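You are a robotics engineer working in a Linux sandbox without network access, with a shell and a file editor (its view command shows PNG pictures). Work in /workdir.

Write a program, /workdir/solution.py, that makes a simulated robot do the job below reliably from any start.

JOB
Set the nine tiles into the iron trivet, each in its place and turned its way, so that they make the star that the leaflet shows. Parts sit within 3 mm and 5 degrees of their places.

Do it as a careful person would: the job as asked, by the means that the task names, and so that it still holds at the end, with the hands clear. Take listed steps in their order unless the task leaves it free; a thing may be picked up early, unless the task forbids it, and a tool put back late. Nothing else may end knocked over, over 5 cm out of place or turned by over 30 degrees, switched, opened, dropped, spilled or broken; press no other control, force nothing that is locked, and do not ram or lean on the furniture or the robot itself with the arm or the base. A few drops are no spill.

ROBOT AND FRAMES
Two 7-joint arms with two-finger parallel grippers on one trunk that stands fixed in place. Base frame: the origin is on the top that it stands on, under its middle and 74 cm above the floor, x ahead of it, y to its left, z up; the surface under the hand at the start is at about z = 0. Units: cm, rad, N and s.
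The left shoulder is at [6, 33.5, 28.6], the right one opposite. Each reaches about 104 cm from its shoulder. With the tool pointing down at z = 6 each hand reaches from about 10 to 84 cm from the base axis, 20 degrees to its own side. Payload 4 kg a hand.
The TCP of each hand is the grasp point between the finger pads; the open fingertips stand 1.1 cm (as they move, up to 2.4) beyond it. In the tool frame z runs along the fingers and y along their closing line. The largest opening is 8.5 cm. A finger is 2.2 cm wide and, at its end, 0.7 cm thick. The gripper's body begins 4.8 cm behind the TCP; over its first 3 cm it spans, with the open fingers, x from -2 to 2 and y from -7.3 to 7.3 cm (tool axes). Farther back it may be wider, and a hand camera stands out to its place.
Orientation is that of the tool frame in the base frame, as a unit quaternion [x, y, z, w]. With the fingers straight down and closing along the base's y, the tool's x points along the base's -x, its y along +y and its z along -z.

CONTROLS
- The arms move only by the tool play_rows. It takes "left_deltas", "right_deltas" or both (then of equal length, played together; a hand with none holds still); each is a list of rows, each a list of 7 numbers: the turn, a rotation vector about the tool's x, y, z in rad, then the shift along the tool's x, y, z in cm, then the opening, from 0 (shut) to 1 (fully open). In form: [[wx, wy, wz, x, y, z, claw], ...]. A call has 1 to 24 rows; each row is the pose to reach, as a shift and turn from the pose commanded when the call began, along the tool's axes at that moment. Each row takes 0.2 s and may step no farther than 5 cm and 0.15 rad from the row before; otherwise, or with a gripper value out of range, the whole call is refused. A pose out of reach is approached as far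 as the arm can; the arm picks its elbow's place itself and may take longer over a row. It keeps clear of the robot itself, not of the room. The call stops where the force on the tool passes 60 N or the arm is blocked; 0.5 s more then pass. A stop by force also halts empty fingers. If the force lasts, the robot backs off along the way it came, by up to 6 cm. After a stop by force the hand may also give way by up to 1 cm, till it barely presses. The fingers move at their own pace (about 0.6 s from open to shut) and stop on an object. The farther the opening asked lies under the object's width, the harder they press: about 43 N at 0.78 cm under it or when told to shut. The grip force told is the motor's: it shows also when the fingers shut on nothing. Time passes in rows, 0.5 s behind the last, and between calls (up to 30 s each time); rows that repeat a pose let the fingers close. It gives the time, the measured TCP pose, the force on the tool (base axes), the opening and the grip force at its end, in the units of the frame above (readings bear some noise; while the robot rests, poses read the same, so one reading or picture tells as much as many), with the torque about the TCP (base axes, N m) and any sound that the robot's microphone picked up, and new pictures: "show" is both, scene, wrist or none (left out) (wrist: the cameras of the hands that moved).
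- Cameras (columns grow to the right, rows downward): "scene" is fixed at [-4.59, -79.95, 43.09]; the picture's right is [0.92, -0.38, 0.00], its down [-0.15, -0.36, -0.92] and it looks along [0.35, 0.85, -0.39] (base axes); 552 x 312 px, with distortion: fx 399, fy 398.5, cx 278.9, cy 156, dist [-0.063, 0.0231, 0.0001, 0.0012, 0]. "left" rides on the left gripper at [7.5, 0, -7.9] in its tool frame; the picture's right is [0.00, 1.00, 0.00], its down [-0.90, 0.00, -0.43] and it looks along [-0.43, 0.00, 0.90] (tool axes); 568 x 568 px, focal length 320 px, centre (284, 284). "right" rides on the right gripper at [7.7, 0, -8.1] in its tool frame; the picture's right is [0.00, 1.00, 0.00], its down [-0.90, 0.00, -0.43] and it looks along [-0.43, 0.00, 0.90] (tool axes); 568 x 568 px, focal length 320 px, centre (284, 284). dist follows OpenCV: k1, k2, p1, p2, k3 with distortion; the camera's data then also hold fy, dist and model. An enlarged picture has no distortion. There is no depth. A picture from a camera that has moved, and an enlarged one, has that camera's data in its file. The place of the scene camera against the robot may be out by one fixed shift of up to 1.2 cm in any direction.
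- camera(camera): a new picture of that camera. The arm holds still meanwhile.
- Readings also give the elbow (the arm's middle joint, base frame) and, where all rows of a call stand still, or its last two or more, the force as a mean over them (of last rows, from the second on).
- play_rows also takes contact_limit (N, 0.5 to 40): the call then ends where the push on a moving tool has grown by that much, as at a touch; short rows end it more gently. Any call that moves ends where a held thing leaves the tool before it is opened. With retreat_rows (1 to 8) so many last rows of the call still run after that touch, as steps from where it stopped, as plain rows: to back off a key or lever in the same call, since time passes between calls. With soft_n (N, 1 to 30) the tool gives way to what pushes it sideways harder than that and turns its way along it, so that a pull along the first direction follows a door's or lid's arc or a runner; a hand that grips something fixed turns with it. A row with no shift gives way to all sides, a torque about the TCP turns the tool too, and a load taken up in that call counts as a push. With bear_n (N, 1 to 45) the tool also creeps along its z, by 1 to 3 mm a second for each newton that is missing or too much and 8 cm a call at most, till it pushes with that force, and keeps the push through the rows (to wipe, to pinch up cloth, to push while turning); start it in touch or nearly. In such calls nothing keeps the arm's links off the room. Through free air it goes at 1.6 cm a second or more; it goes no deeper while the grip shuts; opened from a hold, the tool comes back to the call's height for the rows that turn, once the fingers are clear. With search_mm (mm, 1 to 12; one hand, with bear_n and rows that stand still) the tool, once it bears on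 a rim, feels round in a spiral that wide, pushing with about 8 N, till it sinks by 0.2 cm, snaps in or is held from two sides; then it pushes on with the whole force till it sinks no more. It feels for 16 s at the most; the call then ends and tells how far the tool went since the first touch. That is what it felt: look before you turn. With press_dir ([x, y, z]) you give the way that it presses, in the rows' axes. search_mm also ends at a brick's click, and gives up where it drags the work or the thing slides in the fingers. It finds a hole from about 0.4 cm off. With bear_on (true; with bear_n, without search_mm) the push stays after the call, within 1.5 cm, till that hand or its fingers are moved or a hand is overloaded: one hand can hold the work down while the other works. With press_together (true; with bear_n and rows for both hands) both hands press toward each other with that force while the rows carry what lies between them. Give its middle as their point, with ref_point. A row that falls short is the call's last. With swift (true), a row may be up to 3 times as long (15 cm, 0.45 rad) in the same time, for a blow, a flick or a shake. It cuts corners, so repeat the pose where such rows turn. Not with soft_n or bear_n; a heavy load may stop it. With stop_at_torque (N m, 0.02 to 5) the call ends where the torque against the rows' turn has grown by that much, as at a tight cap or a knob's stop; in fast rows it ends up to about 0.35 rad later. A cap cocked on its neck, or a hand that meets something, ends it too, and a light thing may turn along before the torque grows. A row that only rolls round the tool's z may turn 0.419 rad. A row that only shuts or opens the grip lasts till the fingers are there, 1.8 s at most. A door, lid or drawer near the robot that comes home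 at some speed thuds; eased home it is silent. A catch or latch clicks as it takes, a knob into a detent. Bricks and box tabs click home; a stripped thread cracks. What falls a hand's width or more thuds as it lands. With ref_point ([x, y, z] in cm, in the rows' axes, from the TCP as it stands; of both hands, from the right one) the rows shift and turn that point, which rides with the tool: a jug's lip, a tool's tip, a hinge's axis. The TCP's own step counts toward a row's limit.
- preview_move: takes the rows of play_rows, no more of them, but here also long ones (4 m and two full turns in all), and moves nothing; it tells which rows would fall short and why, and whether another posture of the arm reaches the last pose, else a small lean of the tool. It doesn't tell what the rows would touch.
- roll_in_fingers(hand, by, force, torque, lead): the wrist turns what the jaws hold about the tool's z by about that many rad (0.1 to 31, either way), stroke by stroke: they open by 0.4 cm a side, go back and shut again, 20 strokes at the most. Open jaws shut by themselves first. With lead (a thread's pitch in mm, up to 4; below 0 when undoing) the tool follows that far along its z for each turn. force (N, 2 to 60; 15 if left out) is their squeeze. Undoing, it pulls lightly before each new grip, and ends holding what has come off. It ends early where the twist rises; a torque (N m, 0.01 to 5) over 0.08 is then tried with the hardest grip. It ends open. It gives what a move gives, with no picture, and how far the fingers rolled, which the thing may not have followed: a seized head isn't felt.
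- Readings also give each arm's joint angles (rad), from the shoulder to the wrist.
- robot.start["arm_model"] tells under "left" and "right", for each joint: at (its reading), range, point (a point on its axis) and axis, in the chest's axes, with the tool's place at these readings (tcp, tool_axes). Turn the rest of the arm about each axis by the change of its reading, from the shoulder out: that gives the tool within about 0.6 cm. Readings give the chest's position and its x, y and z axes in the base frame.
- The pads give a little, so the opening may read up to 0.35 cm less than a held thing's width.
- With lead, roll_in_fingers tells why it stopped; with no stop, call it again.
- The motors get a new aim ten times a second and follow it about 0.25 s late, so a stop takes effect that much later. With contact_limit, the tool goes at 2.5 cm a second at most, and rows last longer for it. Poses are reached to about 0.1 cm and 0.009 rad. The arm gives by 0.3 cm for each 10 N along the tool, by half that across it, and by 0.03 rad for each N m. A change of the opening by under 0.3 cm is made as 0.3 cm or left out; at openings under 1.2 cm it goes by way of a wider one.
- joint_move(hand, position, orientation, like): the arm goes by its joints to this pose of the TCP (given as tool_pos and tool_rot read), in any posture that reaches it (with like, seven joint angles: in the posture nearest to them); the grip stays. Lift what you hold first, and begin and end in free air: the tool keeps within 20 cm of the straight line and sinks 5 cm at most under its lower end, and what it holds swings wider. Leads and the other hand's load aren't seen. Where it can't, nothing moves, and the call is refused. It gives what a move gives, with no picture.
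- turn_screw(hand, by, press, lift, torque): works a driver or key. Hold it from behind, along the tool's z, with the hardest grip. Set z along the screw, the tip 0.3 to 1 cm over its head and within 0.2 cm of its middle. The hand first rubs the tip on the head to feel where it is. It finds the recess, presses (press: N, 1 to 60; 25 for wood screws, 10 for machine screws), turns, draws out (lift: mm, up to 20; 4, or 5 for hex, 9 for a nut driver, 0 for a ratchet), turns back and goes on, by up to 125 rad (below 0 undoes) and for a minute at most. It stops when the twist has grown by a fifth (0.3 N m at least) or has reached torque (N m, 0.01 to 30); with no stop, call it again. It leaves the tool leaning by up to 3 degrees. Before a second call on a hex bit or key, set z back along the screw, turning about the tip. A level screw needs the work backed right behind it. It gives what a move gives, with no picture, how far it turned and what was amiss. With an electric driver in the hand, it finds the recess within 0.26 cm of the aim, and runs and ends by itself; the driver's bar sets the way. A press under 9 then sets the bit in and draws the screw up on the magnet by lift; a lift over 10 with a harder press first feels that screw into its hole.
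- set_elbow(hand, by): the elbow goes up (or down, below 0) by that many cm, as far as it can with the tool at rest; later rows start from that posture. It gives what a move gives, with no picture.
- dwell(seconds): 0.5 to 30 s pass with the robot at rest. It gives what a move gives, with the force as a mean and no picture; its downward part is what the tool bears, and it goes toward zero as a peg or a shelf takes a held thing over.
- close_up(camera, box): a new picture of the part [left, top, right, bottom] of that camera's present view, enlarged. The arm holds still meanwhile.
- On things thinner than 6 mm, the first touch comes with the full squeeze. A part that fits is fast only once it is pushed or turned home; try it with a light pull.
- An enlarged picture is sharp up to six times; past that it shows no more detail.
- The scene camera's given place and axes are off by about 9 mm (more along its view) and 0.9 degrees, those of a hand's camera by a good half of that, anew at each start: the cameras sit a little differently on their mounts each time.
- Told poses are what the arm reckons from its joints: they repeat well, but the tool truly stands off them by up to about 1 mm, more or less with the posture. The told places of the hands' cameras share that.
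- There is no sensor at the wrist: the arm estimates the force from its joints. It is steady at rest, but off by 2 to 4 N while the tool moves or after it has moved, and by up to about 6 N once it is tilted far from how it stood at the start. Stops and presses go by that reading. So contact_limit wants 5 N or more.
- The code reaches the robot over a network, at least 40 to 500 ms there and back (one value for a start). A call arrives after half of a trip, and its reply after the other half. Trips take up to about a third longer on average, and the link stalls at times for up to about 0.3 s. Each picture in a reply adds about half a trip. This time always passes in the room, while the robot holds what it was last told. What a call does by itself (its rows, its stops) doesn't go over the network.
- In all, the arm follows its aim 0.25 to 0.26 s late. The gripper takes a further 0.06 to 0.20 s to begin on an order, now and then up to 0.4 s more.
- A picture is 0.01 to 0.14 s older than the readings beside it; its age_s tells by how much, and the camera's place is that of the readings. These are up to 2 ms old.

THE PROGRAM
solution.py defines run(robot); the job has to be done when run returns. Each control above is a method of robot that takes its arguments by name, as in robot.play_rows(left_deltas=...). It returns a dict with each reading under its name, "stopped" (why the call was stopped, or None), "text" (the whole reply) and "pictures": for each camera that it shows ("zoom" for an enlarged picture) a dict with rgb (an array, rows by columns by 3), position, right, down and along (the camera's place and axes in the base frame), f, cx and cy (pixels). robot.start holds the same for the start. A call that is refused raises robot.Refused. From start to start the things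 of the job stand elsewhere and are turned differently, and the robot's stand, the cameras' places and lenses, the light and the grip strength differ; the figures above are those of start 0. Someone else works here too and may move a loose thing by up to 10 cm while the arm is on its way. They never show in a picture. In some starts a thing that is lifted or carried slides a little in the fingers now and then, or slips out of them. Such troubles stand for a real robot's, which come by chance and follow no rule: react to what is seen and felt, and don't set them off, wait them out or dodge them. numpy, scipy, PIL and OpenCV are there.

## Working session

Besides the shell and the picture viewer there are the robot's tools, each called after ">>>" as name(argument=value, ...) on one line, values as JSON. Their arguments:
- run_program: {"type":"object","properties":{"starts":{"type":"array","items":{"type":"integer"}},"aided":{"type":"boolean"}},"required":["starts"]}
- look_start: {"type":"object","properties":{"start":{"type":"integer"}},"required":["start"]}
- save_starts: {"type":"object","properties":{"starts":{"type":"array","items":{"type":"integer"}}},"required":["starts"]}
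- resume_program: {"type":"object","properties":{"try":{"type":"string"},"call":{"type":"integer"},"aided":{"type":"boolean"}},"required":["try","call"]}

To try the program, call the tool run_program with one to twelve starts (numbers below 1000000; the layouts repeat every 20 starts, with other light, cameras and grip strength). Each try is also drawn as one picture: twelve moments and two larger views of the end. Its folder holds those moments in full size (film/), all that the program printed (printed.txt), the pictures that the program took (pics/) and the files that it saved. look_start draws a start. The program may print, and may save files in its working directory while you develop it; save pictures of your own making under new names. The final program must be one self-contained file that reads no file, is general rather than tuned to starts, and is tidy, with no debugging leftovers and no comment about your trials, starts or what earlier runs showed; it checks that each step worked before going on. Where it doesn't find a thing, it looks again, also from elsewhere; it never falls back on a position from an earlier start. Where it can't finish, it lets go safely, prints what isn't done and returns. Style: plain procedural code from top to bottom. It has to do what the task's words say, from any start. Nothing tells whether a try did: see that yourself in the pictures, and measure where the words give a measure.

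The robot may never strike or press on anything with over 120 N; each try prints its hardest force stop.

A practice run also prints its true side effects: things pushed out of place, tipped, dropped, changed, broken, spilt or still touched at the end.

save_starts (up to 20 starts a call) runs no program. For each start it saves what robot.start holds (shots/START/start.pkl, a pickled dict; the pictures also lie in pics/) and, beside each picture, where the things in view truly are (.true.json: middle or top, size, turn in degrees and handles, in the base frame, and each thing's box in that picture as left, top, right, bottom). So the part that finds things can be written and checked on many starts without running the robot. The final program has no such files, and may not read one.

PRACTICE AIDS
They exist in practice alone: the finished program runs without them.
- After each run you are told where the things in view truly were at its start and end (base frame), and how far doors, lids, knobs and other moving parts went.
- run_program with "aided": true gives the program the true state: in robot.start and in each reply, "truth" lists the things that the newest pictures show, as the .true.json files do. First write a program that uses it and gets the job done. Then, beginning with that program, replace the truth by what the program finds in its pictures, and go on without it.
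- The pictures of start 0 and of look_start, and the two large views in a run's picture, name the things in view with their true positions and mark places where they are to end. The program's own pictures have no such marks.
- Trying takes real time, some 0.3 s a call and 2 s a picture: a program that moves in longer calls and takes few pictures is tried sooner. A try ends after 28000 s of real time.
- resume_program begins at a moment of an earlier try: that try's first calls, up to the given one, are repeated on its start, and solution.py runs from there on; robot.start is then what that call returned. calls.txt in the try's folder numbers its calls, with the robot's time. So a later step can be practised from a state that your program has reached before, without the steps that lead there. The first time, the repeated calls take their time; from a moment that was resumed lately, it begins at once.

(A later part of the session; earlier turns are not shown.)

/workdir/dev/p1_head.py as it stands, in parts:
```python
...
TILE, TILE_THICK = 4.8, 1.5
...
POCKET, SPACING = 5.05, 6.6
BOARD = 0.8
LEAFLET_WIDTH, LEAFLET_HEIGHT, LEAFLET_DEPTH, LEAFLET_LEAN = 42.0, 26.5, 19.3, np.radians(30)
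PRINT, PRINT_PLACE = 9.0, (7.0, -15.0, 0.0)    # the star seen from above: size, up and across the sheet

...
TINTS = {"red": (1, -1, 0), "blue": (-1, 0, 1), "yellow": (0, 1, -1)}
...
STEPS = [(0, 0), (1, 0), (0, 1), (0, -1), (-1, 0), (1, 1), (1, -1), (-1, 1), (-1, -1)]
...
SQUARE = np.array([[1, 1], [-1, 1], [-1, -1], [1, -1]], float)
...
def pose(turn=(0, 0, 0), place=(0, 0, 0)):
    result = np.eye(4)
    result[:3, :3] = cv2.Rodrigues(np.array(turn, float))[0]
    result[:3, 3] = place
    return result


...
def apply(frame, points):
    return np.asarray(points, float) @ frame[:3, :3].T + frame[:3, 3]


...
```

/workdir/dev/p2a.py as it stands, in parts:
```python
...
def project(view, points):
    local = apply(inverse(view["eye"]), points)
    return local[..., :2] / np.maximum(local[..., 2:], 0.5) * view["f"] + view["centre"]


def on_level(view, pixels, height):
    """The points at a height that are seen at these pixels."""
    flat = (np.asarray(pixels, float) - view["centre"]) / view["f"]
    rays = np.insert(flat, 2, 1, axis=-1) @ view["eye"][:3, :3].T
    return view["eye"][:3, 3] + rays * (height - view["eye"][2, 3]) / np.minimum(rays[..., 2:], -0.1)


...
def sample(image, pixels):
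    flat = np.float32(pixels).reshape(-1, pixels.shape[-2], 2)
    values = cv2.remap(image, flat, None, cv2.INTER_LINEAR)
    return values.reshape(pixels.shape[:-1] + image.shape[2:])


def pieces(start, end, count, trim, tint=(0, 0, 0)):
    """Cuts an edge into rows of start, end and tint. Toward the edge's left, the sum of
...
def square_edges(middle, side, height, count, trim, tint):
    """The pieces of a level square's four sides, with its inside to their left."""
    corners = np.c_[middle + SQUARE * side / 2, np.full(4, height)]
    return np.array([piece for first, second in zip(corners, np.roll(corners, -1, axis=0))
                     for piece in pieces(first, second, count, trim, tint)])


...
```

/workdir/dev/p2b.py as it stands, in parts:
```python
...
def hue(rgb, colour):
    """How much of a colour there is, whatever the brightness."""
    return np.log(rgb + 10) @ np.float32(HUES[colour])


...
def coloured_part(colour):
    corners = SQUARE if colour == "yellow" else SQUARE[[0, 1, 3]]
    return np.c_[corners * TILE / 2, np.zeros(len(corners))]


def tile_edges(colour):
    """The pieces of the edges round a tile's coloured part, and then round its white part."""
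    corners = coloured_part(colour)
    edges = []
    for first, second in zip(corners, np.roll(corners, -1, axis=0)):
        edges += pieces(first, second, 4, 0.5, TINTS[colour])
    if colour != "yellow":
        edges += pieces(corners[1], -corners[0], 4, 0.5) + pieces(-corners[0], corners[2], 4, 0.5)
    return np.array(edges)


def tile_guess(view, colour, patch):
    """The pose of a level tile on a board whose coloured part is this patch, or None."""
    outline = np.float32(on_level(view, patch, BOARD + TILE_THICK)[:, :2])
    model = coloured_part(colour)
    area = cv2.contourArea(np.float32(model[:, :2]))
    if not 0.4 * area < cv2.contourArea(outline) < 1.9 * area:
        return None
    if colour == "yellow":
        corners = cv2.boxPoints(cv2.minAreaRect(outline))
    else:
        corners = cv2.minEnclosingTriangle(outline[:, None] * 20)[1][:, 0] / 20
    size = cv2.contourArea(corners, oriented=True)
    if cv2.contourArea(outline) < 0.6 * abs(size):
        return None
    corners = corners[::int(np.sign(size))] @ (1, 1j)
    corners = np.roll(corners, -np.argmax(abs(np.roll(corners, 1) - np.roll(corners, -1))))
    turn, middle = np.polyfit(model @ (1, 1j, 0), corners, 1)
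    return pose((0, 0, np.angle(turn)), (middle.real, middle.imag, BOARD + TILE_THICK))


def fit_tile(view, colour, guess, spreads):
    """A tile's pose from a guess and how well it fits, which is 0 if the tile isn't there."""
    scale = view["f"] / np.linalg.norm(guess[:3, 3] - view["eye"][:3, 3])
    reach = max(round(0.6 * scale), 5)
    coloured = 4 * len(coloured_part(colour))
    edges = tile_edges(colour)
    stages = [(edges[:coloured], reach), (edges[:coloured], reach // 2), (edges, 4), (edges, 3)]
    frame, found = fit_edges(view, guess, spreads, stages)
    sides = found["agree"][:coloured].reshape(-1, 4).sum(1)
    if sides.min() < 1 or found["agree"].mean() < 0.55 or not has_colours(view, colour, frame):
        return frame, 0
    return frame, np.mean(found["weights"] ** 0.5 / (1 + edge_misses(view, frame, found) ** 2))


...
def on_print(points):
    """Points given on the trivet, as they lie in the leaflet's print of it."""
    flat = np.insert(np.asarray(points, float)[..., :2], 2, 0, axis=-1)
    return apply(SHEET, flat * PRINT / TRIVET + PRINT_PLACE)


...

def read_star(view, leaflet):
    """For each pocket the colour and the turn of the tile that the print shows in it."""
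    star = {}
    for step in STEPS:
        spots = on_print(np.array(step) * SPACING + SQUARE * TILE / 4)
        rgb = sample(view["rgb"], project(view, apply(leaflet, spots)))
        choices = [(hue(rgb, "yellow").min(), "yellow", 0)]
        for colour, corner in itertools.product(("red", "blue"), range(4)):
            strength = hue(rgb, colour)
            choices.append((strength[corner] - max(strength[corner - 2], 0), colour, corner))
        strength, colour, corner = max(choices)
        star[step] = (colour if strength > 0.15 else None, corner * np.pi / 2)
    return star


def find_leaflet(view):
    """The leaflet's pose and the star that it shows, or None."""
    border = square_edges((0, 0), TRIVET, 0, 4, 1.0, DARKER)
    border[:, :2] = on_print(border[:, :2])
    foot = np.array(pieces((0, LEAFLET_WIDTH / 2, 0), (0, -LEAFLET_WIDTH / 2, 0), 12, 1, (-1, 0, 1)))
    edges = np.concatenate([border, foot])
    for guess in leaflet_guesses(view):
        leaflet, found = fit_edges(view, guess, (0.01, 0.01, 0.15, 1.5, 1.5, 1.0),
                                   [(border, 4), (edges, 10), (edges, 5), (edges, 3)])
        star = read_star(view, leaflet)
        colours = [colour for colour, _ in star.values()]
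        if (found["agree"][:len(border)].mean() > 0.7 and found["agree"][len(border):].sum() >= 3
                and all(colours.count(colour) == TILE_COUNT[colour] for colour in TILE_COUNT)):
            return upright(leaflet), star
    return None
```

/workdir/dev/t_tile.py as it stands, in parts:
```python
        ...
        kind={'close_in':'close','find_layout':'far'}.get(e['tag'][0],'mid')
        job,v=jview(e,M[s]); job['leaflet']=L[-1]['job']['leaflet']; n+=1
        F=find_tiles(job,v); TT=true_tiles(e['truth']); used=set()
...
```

View /workdir/tmp/a.png

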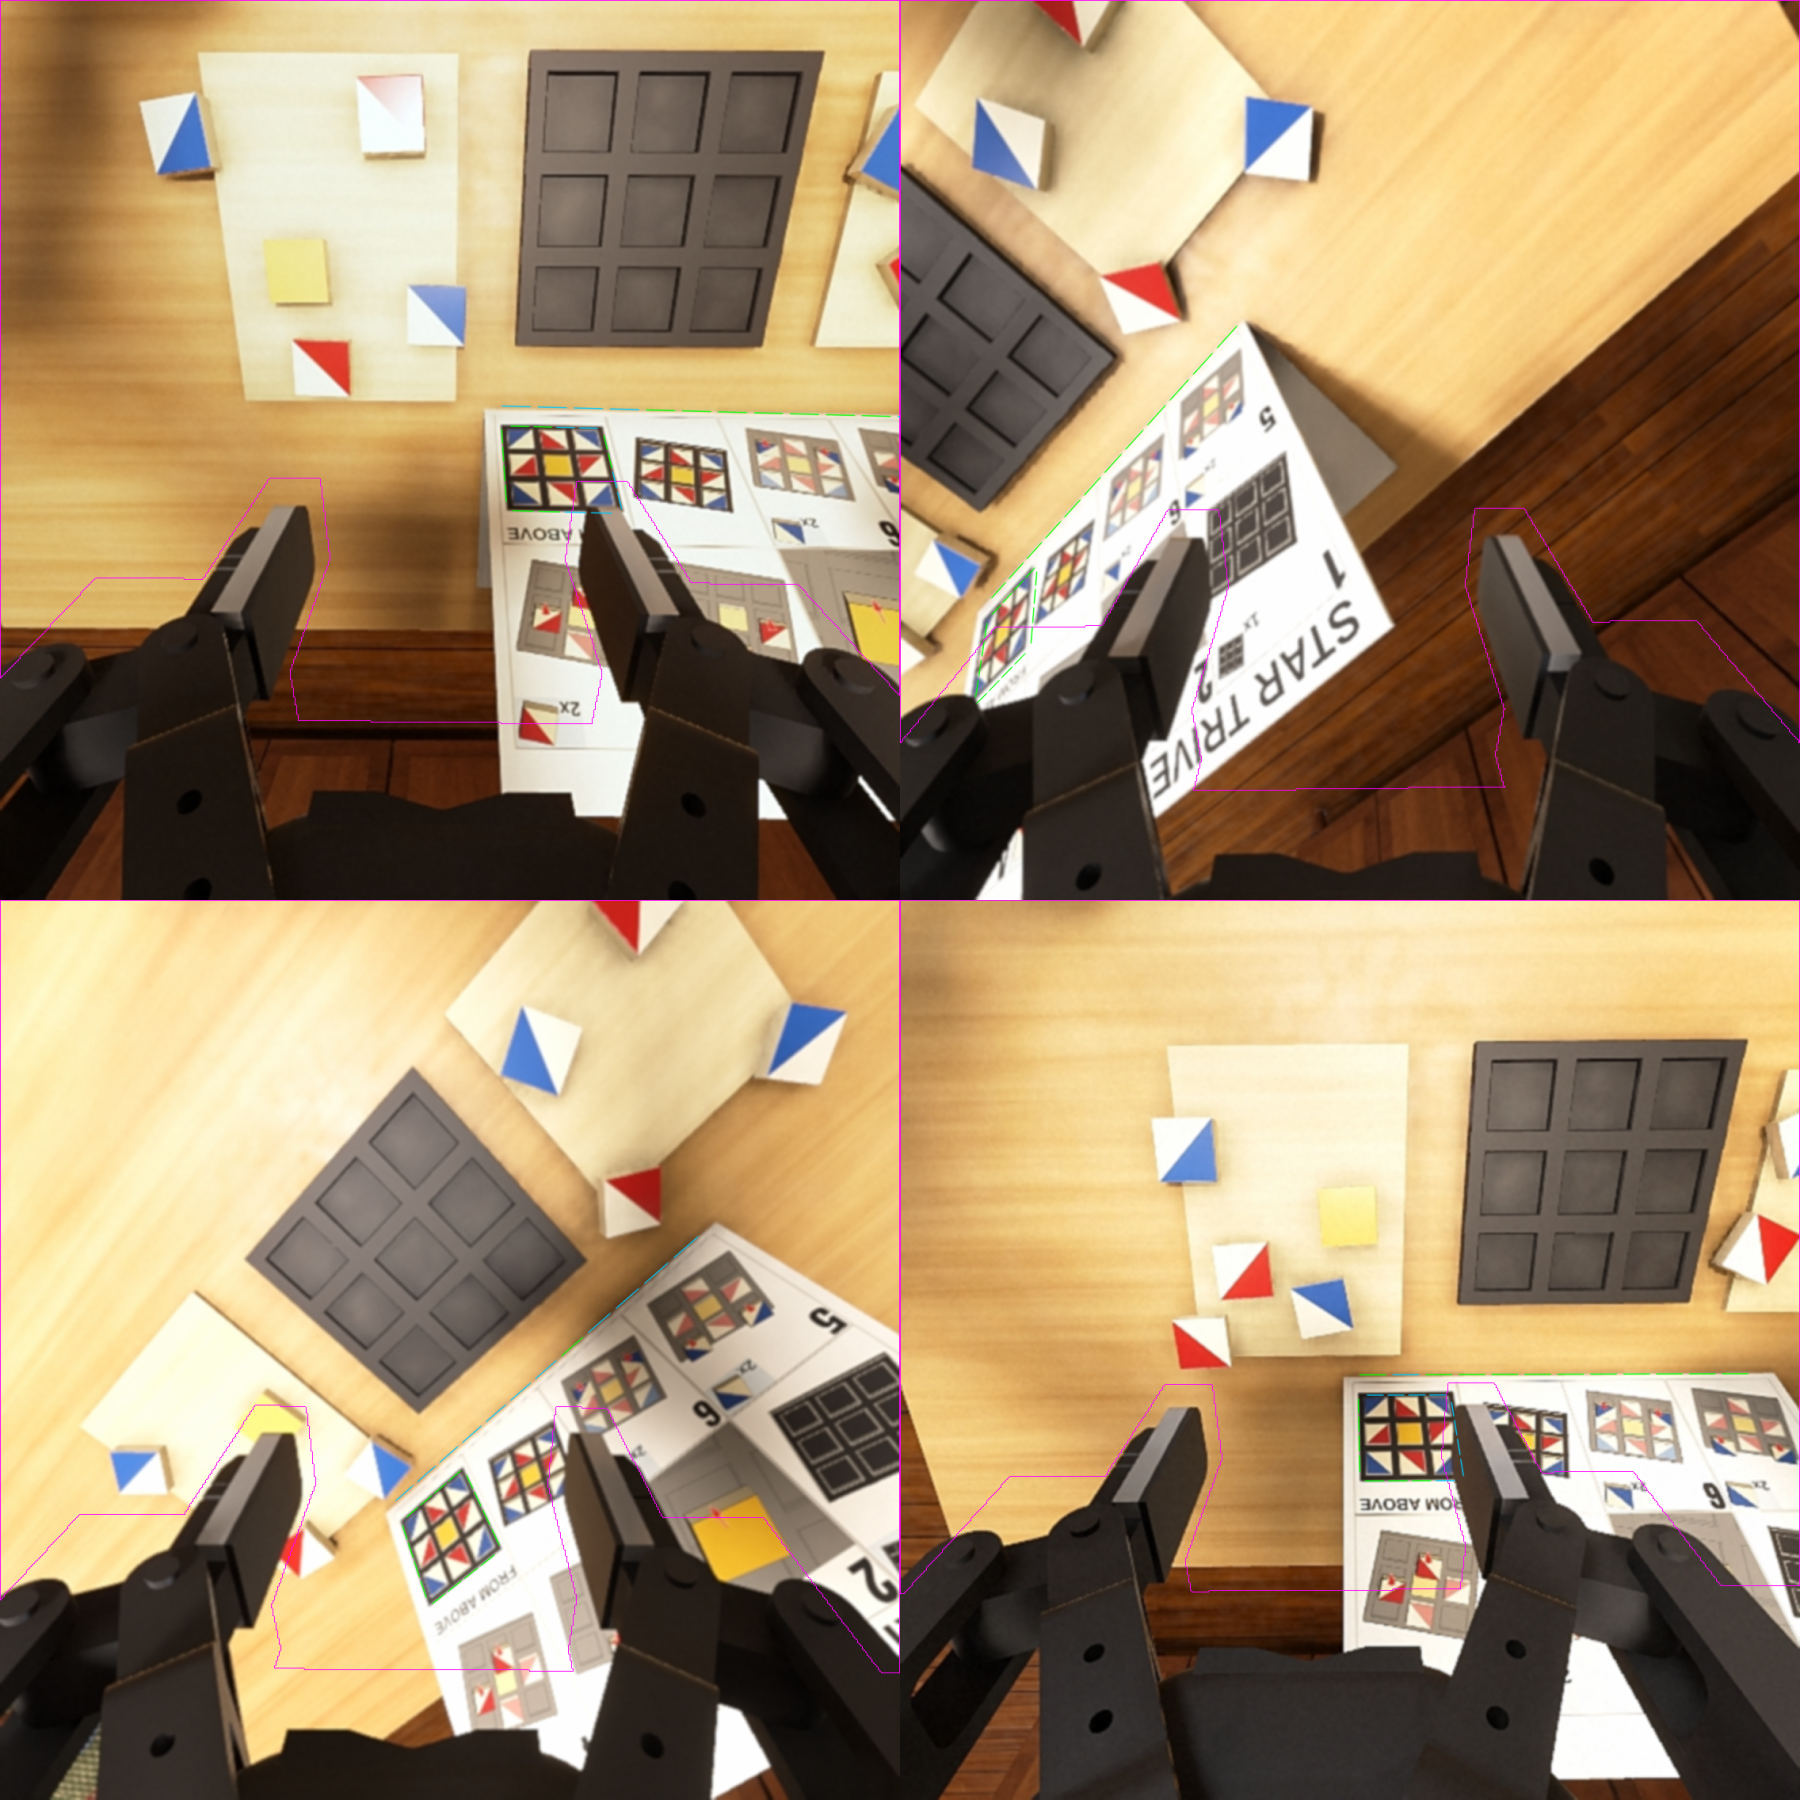

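```bash
cd /workdir/dev && python - <<'E'
s=open('p1_head.py').read()
s=s.replace("PRINT, PRINT_PLACE = 9.0, (7.0, -15.0, 0.0)","PRINT, PRINT_PLACE = 9.0, (7.0, -15.1, 0.4)")
open('p1_head.py','w').write(s)
s=open('p2b.py').read()
a=s.index("def read_star"); b=s.index("def find_leaflet")
s=s[:a]+'''def read_star(view, leaflet):
    """For each pocket the colour and the turn of the tile that the print shows in it."""
    toward_sides = (SQUARE + np.roll(SQUARE, 1, axis=0)) * 0.15 * TILE
    star = {}
    for step in STEPS:
        spots = on_print(np.array(step) * SPACING + toward_sides)
        rgb = sample(view["rgb"], project(view, apply(leaflet, spots)))
        choices = [(hue(rgb, "yellow").min() - 0.2, "yellow", 0)]
        for colour, corner in itertools.product(("red", "blue"), range(4)):
            strength = np.roll(hue(rgb, colour), -corner)
            choices.append((strength[:2].min() - max(*strength[2:], 0), colour, corner))
        strength, colour, corner = max(choices)
        star[step] = (colour if strength > 0.2 else None, corner * np.pi / 2)
    return star


'''+s[b:]
s=s.replace('''    foot = np.array(pieces((0, LEAFLET_WIDTH / 2, 0), (0, -LEAFLET_WIDTH / 2, 0), 12, 1, (-1, 0, 1)))
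    edges = np.concatenate([border, foot])''','''    foot = pieces((0.1, LEAFLET_WIDTH / 2, 0.2), (0.1, -LEAFLET_WIDTH / 2, 0.2), 12, 1, (-1, 0, 1))
    edges = np.concatenate([border, foot])''')
s=s.replace('''found["agree"][:len(border)].mean() > 0.7''','''found["agree"][:len(border)].sum() >= 10''')
open('p2b.py','w').write(s)
E
python t_cal.py; sed -i "s/job\['leaflet'\]=L\[-1\]\['job'\]\['leaflet'\]/job['leaflet']=L[-1]['job']['leaflet']; job['tiles']=job['tiles'] if 'known' in sys.argv else []/" t_tile.py; python t_tile.py
```

```text
 0  [ 0.49 -0.71] -0.1   [-0.01  0.21] 0.0   [0.12 0.18] 0.5   [0.01 0.  ] 0.1  0.04
 1  none  none  [0.1  0.63] 1.0   [0.15 0.06] 0.6  0.04
 2  [-0.92  0.24] 0.4   [ 0.05 -0.19] -0.1   [ 0.11 -0.59] -0.0   [0.02 0.02] 0.2  0.04
 3  [-0.78  0.43] 0.1   [0.02 0.09] -0.3   [ 0.28 -0.6 ] 0.4   [0.03 0.08] 0.1  0.05
 4  [ 0.54 -0.24] 0.8   [ 0.18 -0.23] 0.2   [-0.19 -0.21] 0.0   [ 0.07 -0.09] 0.6  0.04
 5  [ 0.25 -0.03] -0.5   [0.09 0.07] -0.1   [0.02 0.18] 0.4   [0.01 0.04] -0.1  0.04
 6  none  none  [-0.32  0.55] -0.7   [0.   0.13] -0.1  0.05
 7  [0.3  0.59] 0.3   [0.06 0.06] -0.2   [ 0.77 -0.07] -0.4   [0.02 0.06] 0.0  0.04
 8  none  none  [-0.29  0.12] 0.0   [-0.23  0.04] -0.1  0.04
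 9  [ 0.22 -0.76] -0.1   [ 0.08 -0.16] 0.1   [-0.24 -0.24] 0.4   [ 0.03 -0.03] 0.5  0.04
10  none  none  [ 0.27 -0.93] 0.6   [ 0.1  -0.24] 0.7  0.04
11  [ 0.17 -0.65] -0.6   [ 0.01 -0.07] -0.5   [ 1.07 -0.08] -0.3   [ 0.   -0.07] -0.4  0.05
12  [ 0.51 -0.03] -0.3   [0.   0.03] -0.1   [-0.41 -0.17] -0.2   [-0.09  0.07] 0.1  0.05
13  [-1.16  0.59] -1.1   [0.06 0.07] -0.5   [-0.69  0.17] -0.2   [0.   0.16] -0.1  0.05
14  [ 0.75 -0.29] -0.6   [ 0.21 -0.2 ] -0.4   [0.64 0.64] 0.2   [ 0.19 -0.1 ] 0.1  0.05
15  [ 0.02 -0.56] 0.1   [ 0.02 -0.01] -0.2   [0.74 0.23] -0.3   [ 0.05 -0.01] -0.1  0.05
16  [-0.57  0.65] -0.4   [ 0.08 -0.07] -0.3   [-0.57 -0.16] -0.0   [0.   0.04] -0.1  0.06
17  [-0.14  0.69] 0.2   [ 0.15 -0.03] -0.2   none  none 0.07
18  [0.04 0.84] 0.3   [-0.01 -0.02] 0.1   [ 1.19 -0.1 ] 0.1   [-0.06 -0.02] 0.1  0.05
19  [-0.33 -0.7 ] -0.0   [ 0.01 -0.2 ] 0.1   [-0.3  -0.33] 0.1   [ 0.04 -0.07] 0.3  0.04
[ 0.   -0.02 -0.02] [0.06 0.05 0.25] [0.16 0.14 0.66]
FP 0 0 blue [21.89 29.82  1.84]
FP 0 1 blue [ 36.75 -28.85   2.18]
FP 0 5 blue [32.44 14.48  2.73]
FP 0 6 red [ 20.43 -17.67   3.28]
FP 2 0 blue [32.65 17.25  2.23]
FP 2 0 blue [21.81 29.48  1.93]
FP 2 1 blue [32.56 17.45  2.04]
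FP 2 5 blue [32.63 17.33  2.2 ]Traceback (most recent call last):
  File "/workdir/dev/t_tile.py", line 11, in <module>
    F=find_tiles(job,v); TT=true_tiles(e['truth']); used=set()
  File "/workdir/dev/p2b.py", line 91, in find_tiles
    guesses += [(colour, tile_guess(view, colour, patch))
                         ~~~~~~~~~~^^^^^^^^^^^^^^^^^^^^^
  File "/workdir/dev/p2b.py", line 45, in tile_guess
    corners = cv2.minEnclosingTriangle(outline[:, None] * 20)[1][:, 0] / 20
              ~~~~~~~~~~~~~~~~~~~~~~~~~~~~~~~~~~~~~~~~~~~~~~~~~~^^^^^^
TypeError: 'NoneType' object is not subscriptable
```

View /workdir/tmp/a.png

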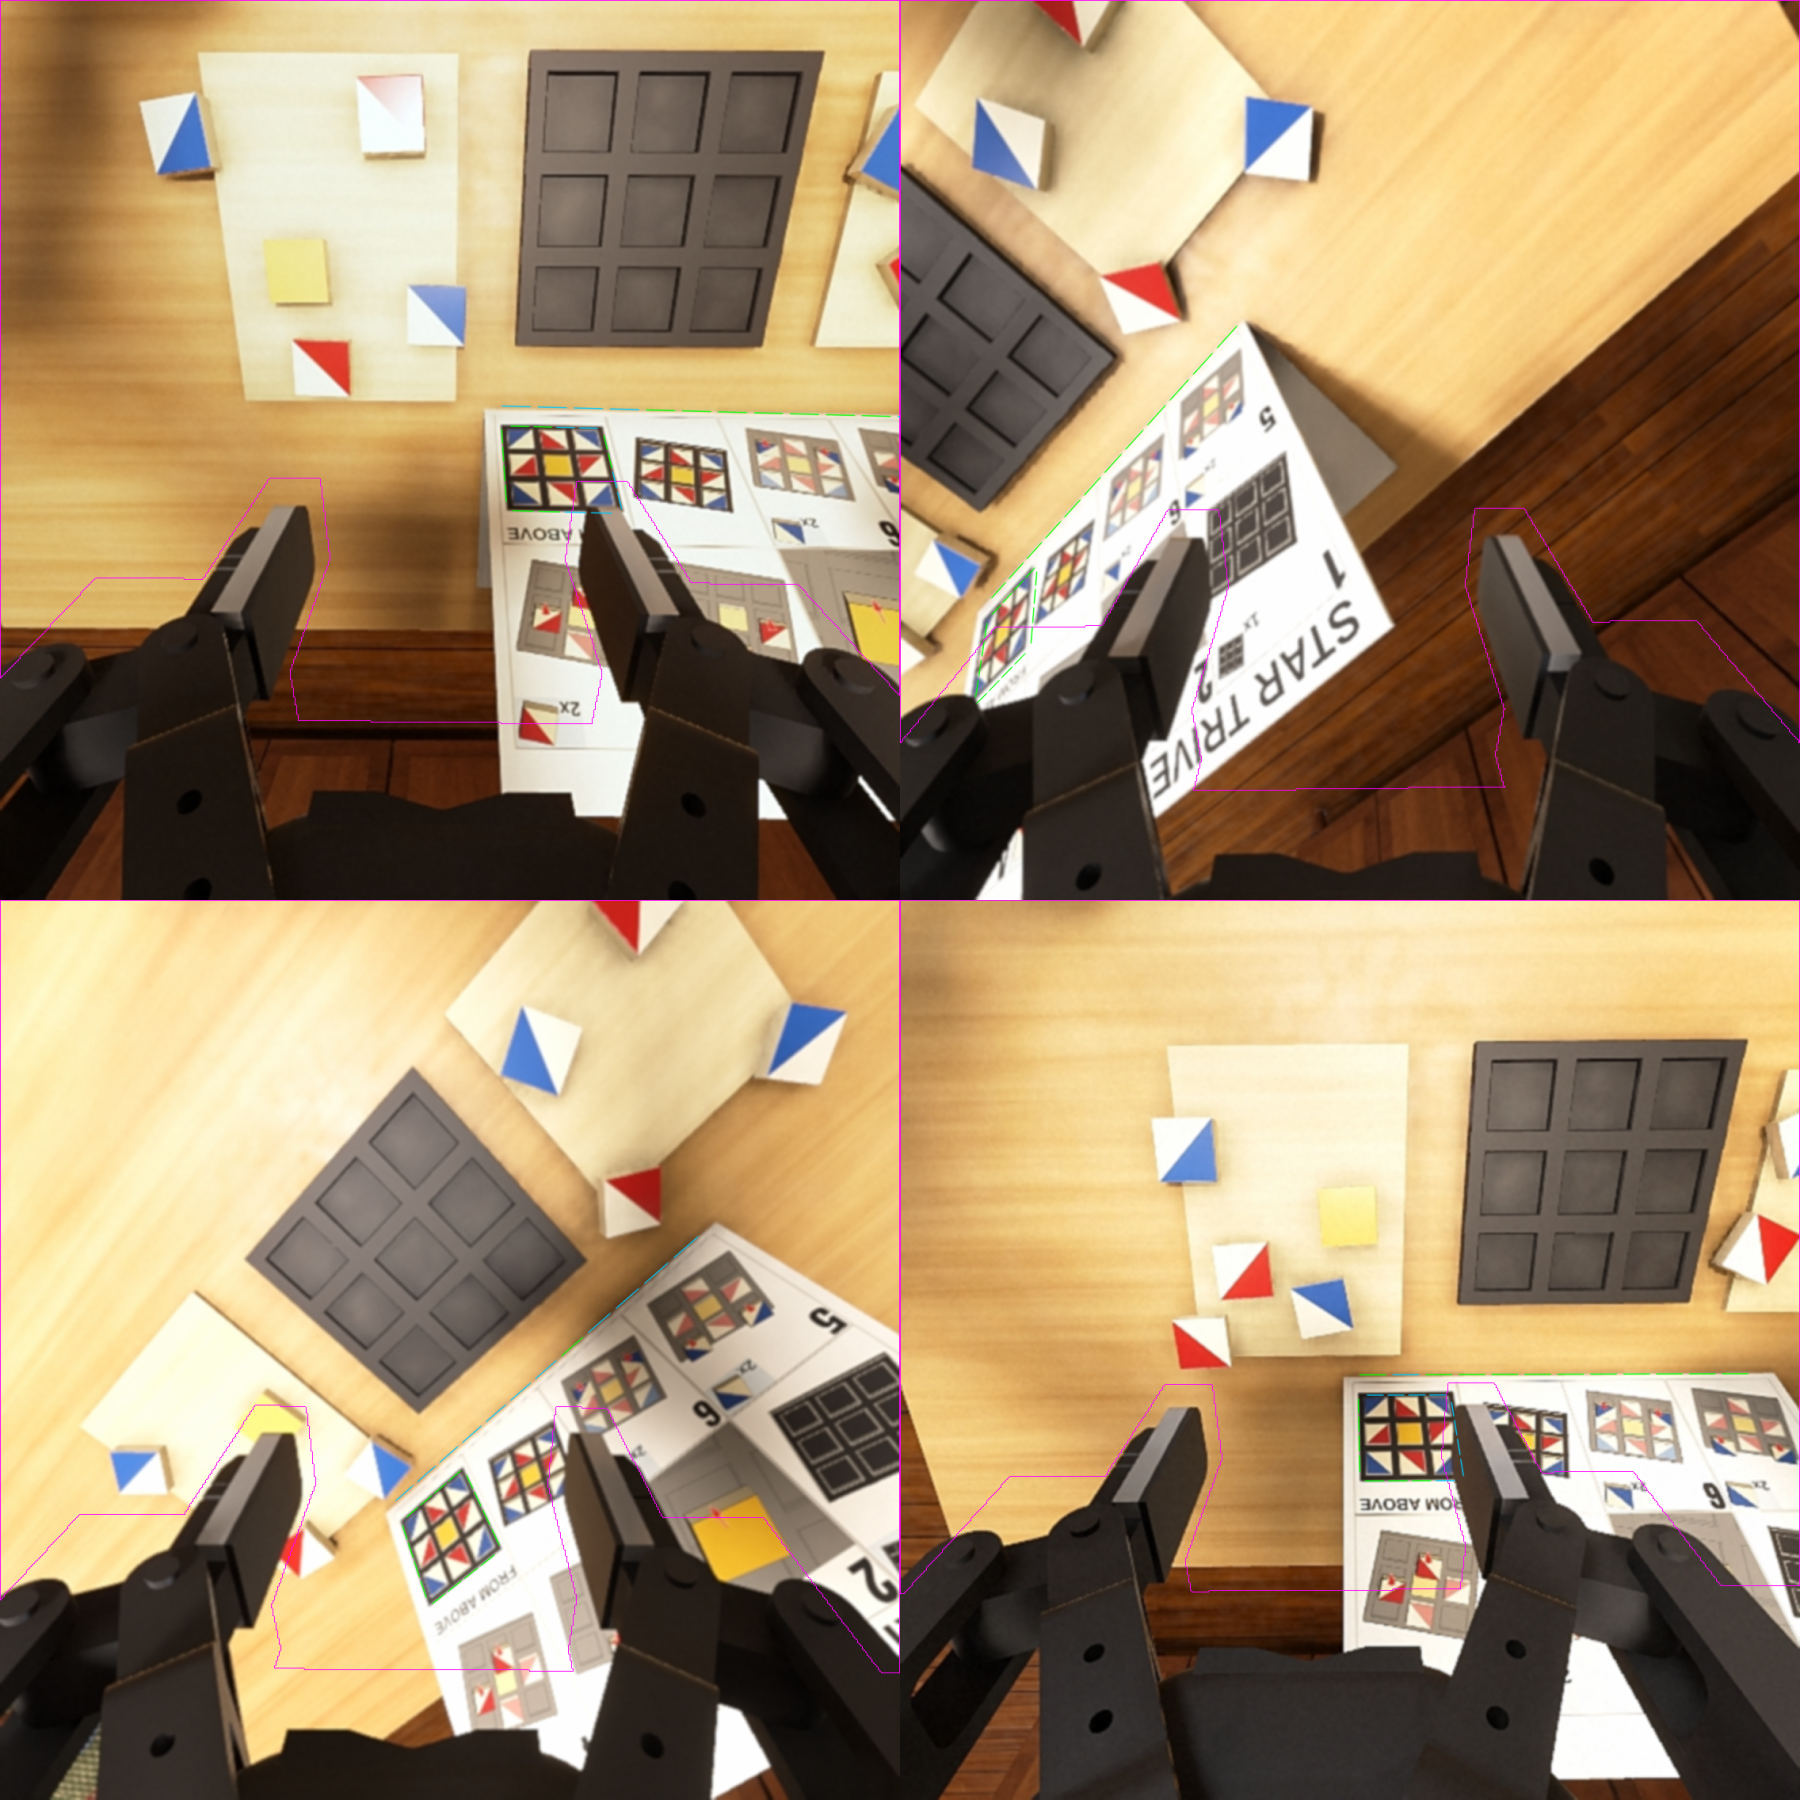

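```bash
cd /workdir/dev && python - <<'E'
s=open('p2b.py').read()
a=s.index("def tile_edges"); b=s.index("def fit_tile")
s=s[:a]+'''def tile_edges(colour):
    """The pieces of the edges round a tile's coloured part, and then round its white part."""
    if colour == "yellow":
        return square_edges((0, 0), TILE, 0, 4, 0.5, TINTS[colour])
    corner, left, right = coloured_part(colour)
    sides = [(corner, left, TINTS[colour]), (right, corner, TINTS[colour]),
             (left, right, (0, -1, 0)), (left, -corner, (0, 0, 0)), (-corner, right, (0, 0, 0))]
    return np.concatenate([pieces(start, end, 4, 0.5, tint) for start, end, tint in sides])


def tile_guess(view, colour, patch):
    """The pose of a level tile on a board whose coloured part is this patch, or None."""
    outline = np.float32(on_level(view, patch, BOARD + TILE_THICK)[:, :2])
    model = coloured_part(colour)
    area = cv2.contourArea(outline)
    if not 0.4 < area / cv2.contourArea(np.float32(model[:, :2])) < 1.9:
        return None
    if colour == "yellow":
        corners = cv2.boxPoints(cv2.minAreaRect(outline))
    else:
        first = outline[np.argmax(np.linalg.norm(outline - outline.mean(0), axis=1))]
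        second = outline[np.argmax(np.linalg.norm(outline - first, axis=1))]
        third = outline[np.argmax(abs((outline - first) @ ((second - first)[::-1] * (1, -1))))]
        corners = np.array([first, second, third])
    size = cv2.contourArea(corners, oriented=True)
    if not 0.6 * abs(size) < area < 1.5 * abs(size):
        return None
    corners = corners[::int(np.sign(size))] @ (1, 1j)
    corners = np.roll(corners, -np.argmax(abs(np.roll(corners, 1) - np.roll(corners, -1))))
    turn, middle = np.polyfit(model @ (1, 1j, 0), corners, 1)
    return pose((0, 0, np.angle(turn)), (middle.real, middle.imag, BOARD + TILE_THICK))


'''+s[b:]
open('p2b.py','w').write(s)
E
python t_tile.py
```

```text
off 4 6 yellow [ 0.04 -0.1  -0.11 -0.07  4.1 ] 0
FP 5 10 blue [ 40.98 -29.4    2.16]
off 11 6 yellow [ 0.06 -0.14 -0.1   0.61  5.72] 0
FP 12 31 red [ 25.45 -64.93   2.38]
FP 16 9 red [ 36.14 -28.48   2.77]
time per view 0.09997625276446342 missed {'far': 20, 'mid': 9, 'close': 2}
close y 22 mean [-0.   -0.05 -0.07  0.08  0.72] sd [0.05 0.06 0.03 0.35 1.59] max [0.13 0.18 0.11 0.83 5.72]
close r 84 mean [-0.02 -0.03 -0.07  0.12 -0.01] sd [0.06 0.06 0.06 0.36 0.17] max [0.17 0.24 0.21 1.08 1.17]
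close b 76 mean [-0.01 -0.02 -0.07  0.03  0.03] sd [0.07 0.07 0.05 0.46 0.58] max [0.2  0.25 0.19 1.   2.84]
far y 14 mean [ 0.01 -0.05 -0.08  0.17  0.  ] sd [0.1  0.08 0.16 0.34 0.  ] max [0.15 0.19 0.34 1.   0.  ]
far r 80 mean [ 0.05  0.   -0.13 -0.02 -0.38] sd [0.1  0.08 0.13 0.39 1.66] max [ 0.38  0.21  0.43  1.29 14.  ]
far b 91 mean [ 0.06 -0.01 -0.09 -0.02 -0.21] sd [0.09 0.08 0.14 0.41 1.31] max [ 0.38  0.26  0.35  1.24 12.  ]
mid y 20 mean [ 0.07 -0.15 -0.12 -0.12  0.45] sd [0.11 0.1  0.13 0.29 1.75] max [0.39 0.31 0.36 0.63 8.03]
mid r 113 mean [ 0.01 -0.01 -0.08 -0.04 -0.04] sd [0.1  0.18 0.11 0.44 0.72] max [0.34 0.49 0.51 1.51 3.23]
mid b 139 mean [ 0.03  0.01 -0.06  0.03 -0.03] sd [0.1  0.15 0.12 0.38 0.53] max [0.35 0.7  0.57 1.17 4.  ]
```

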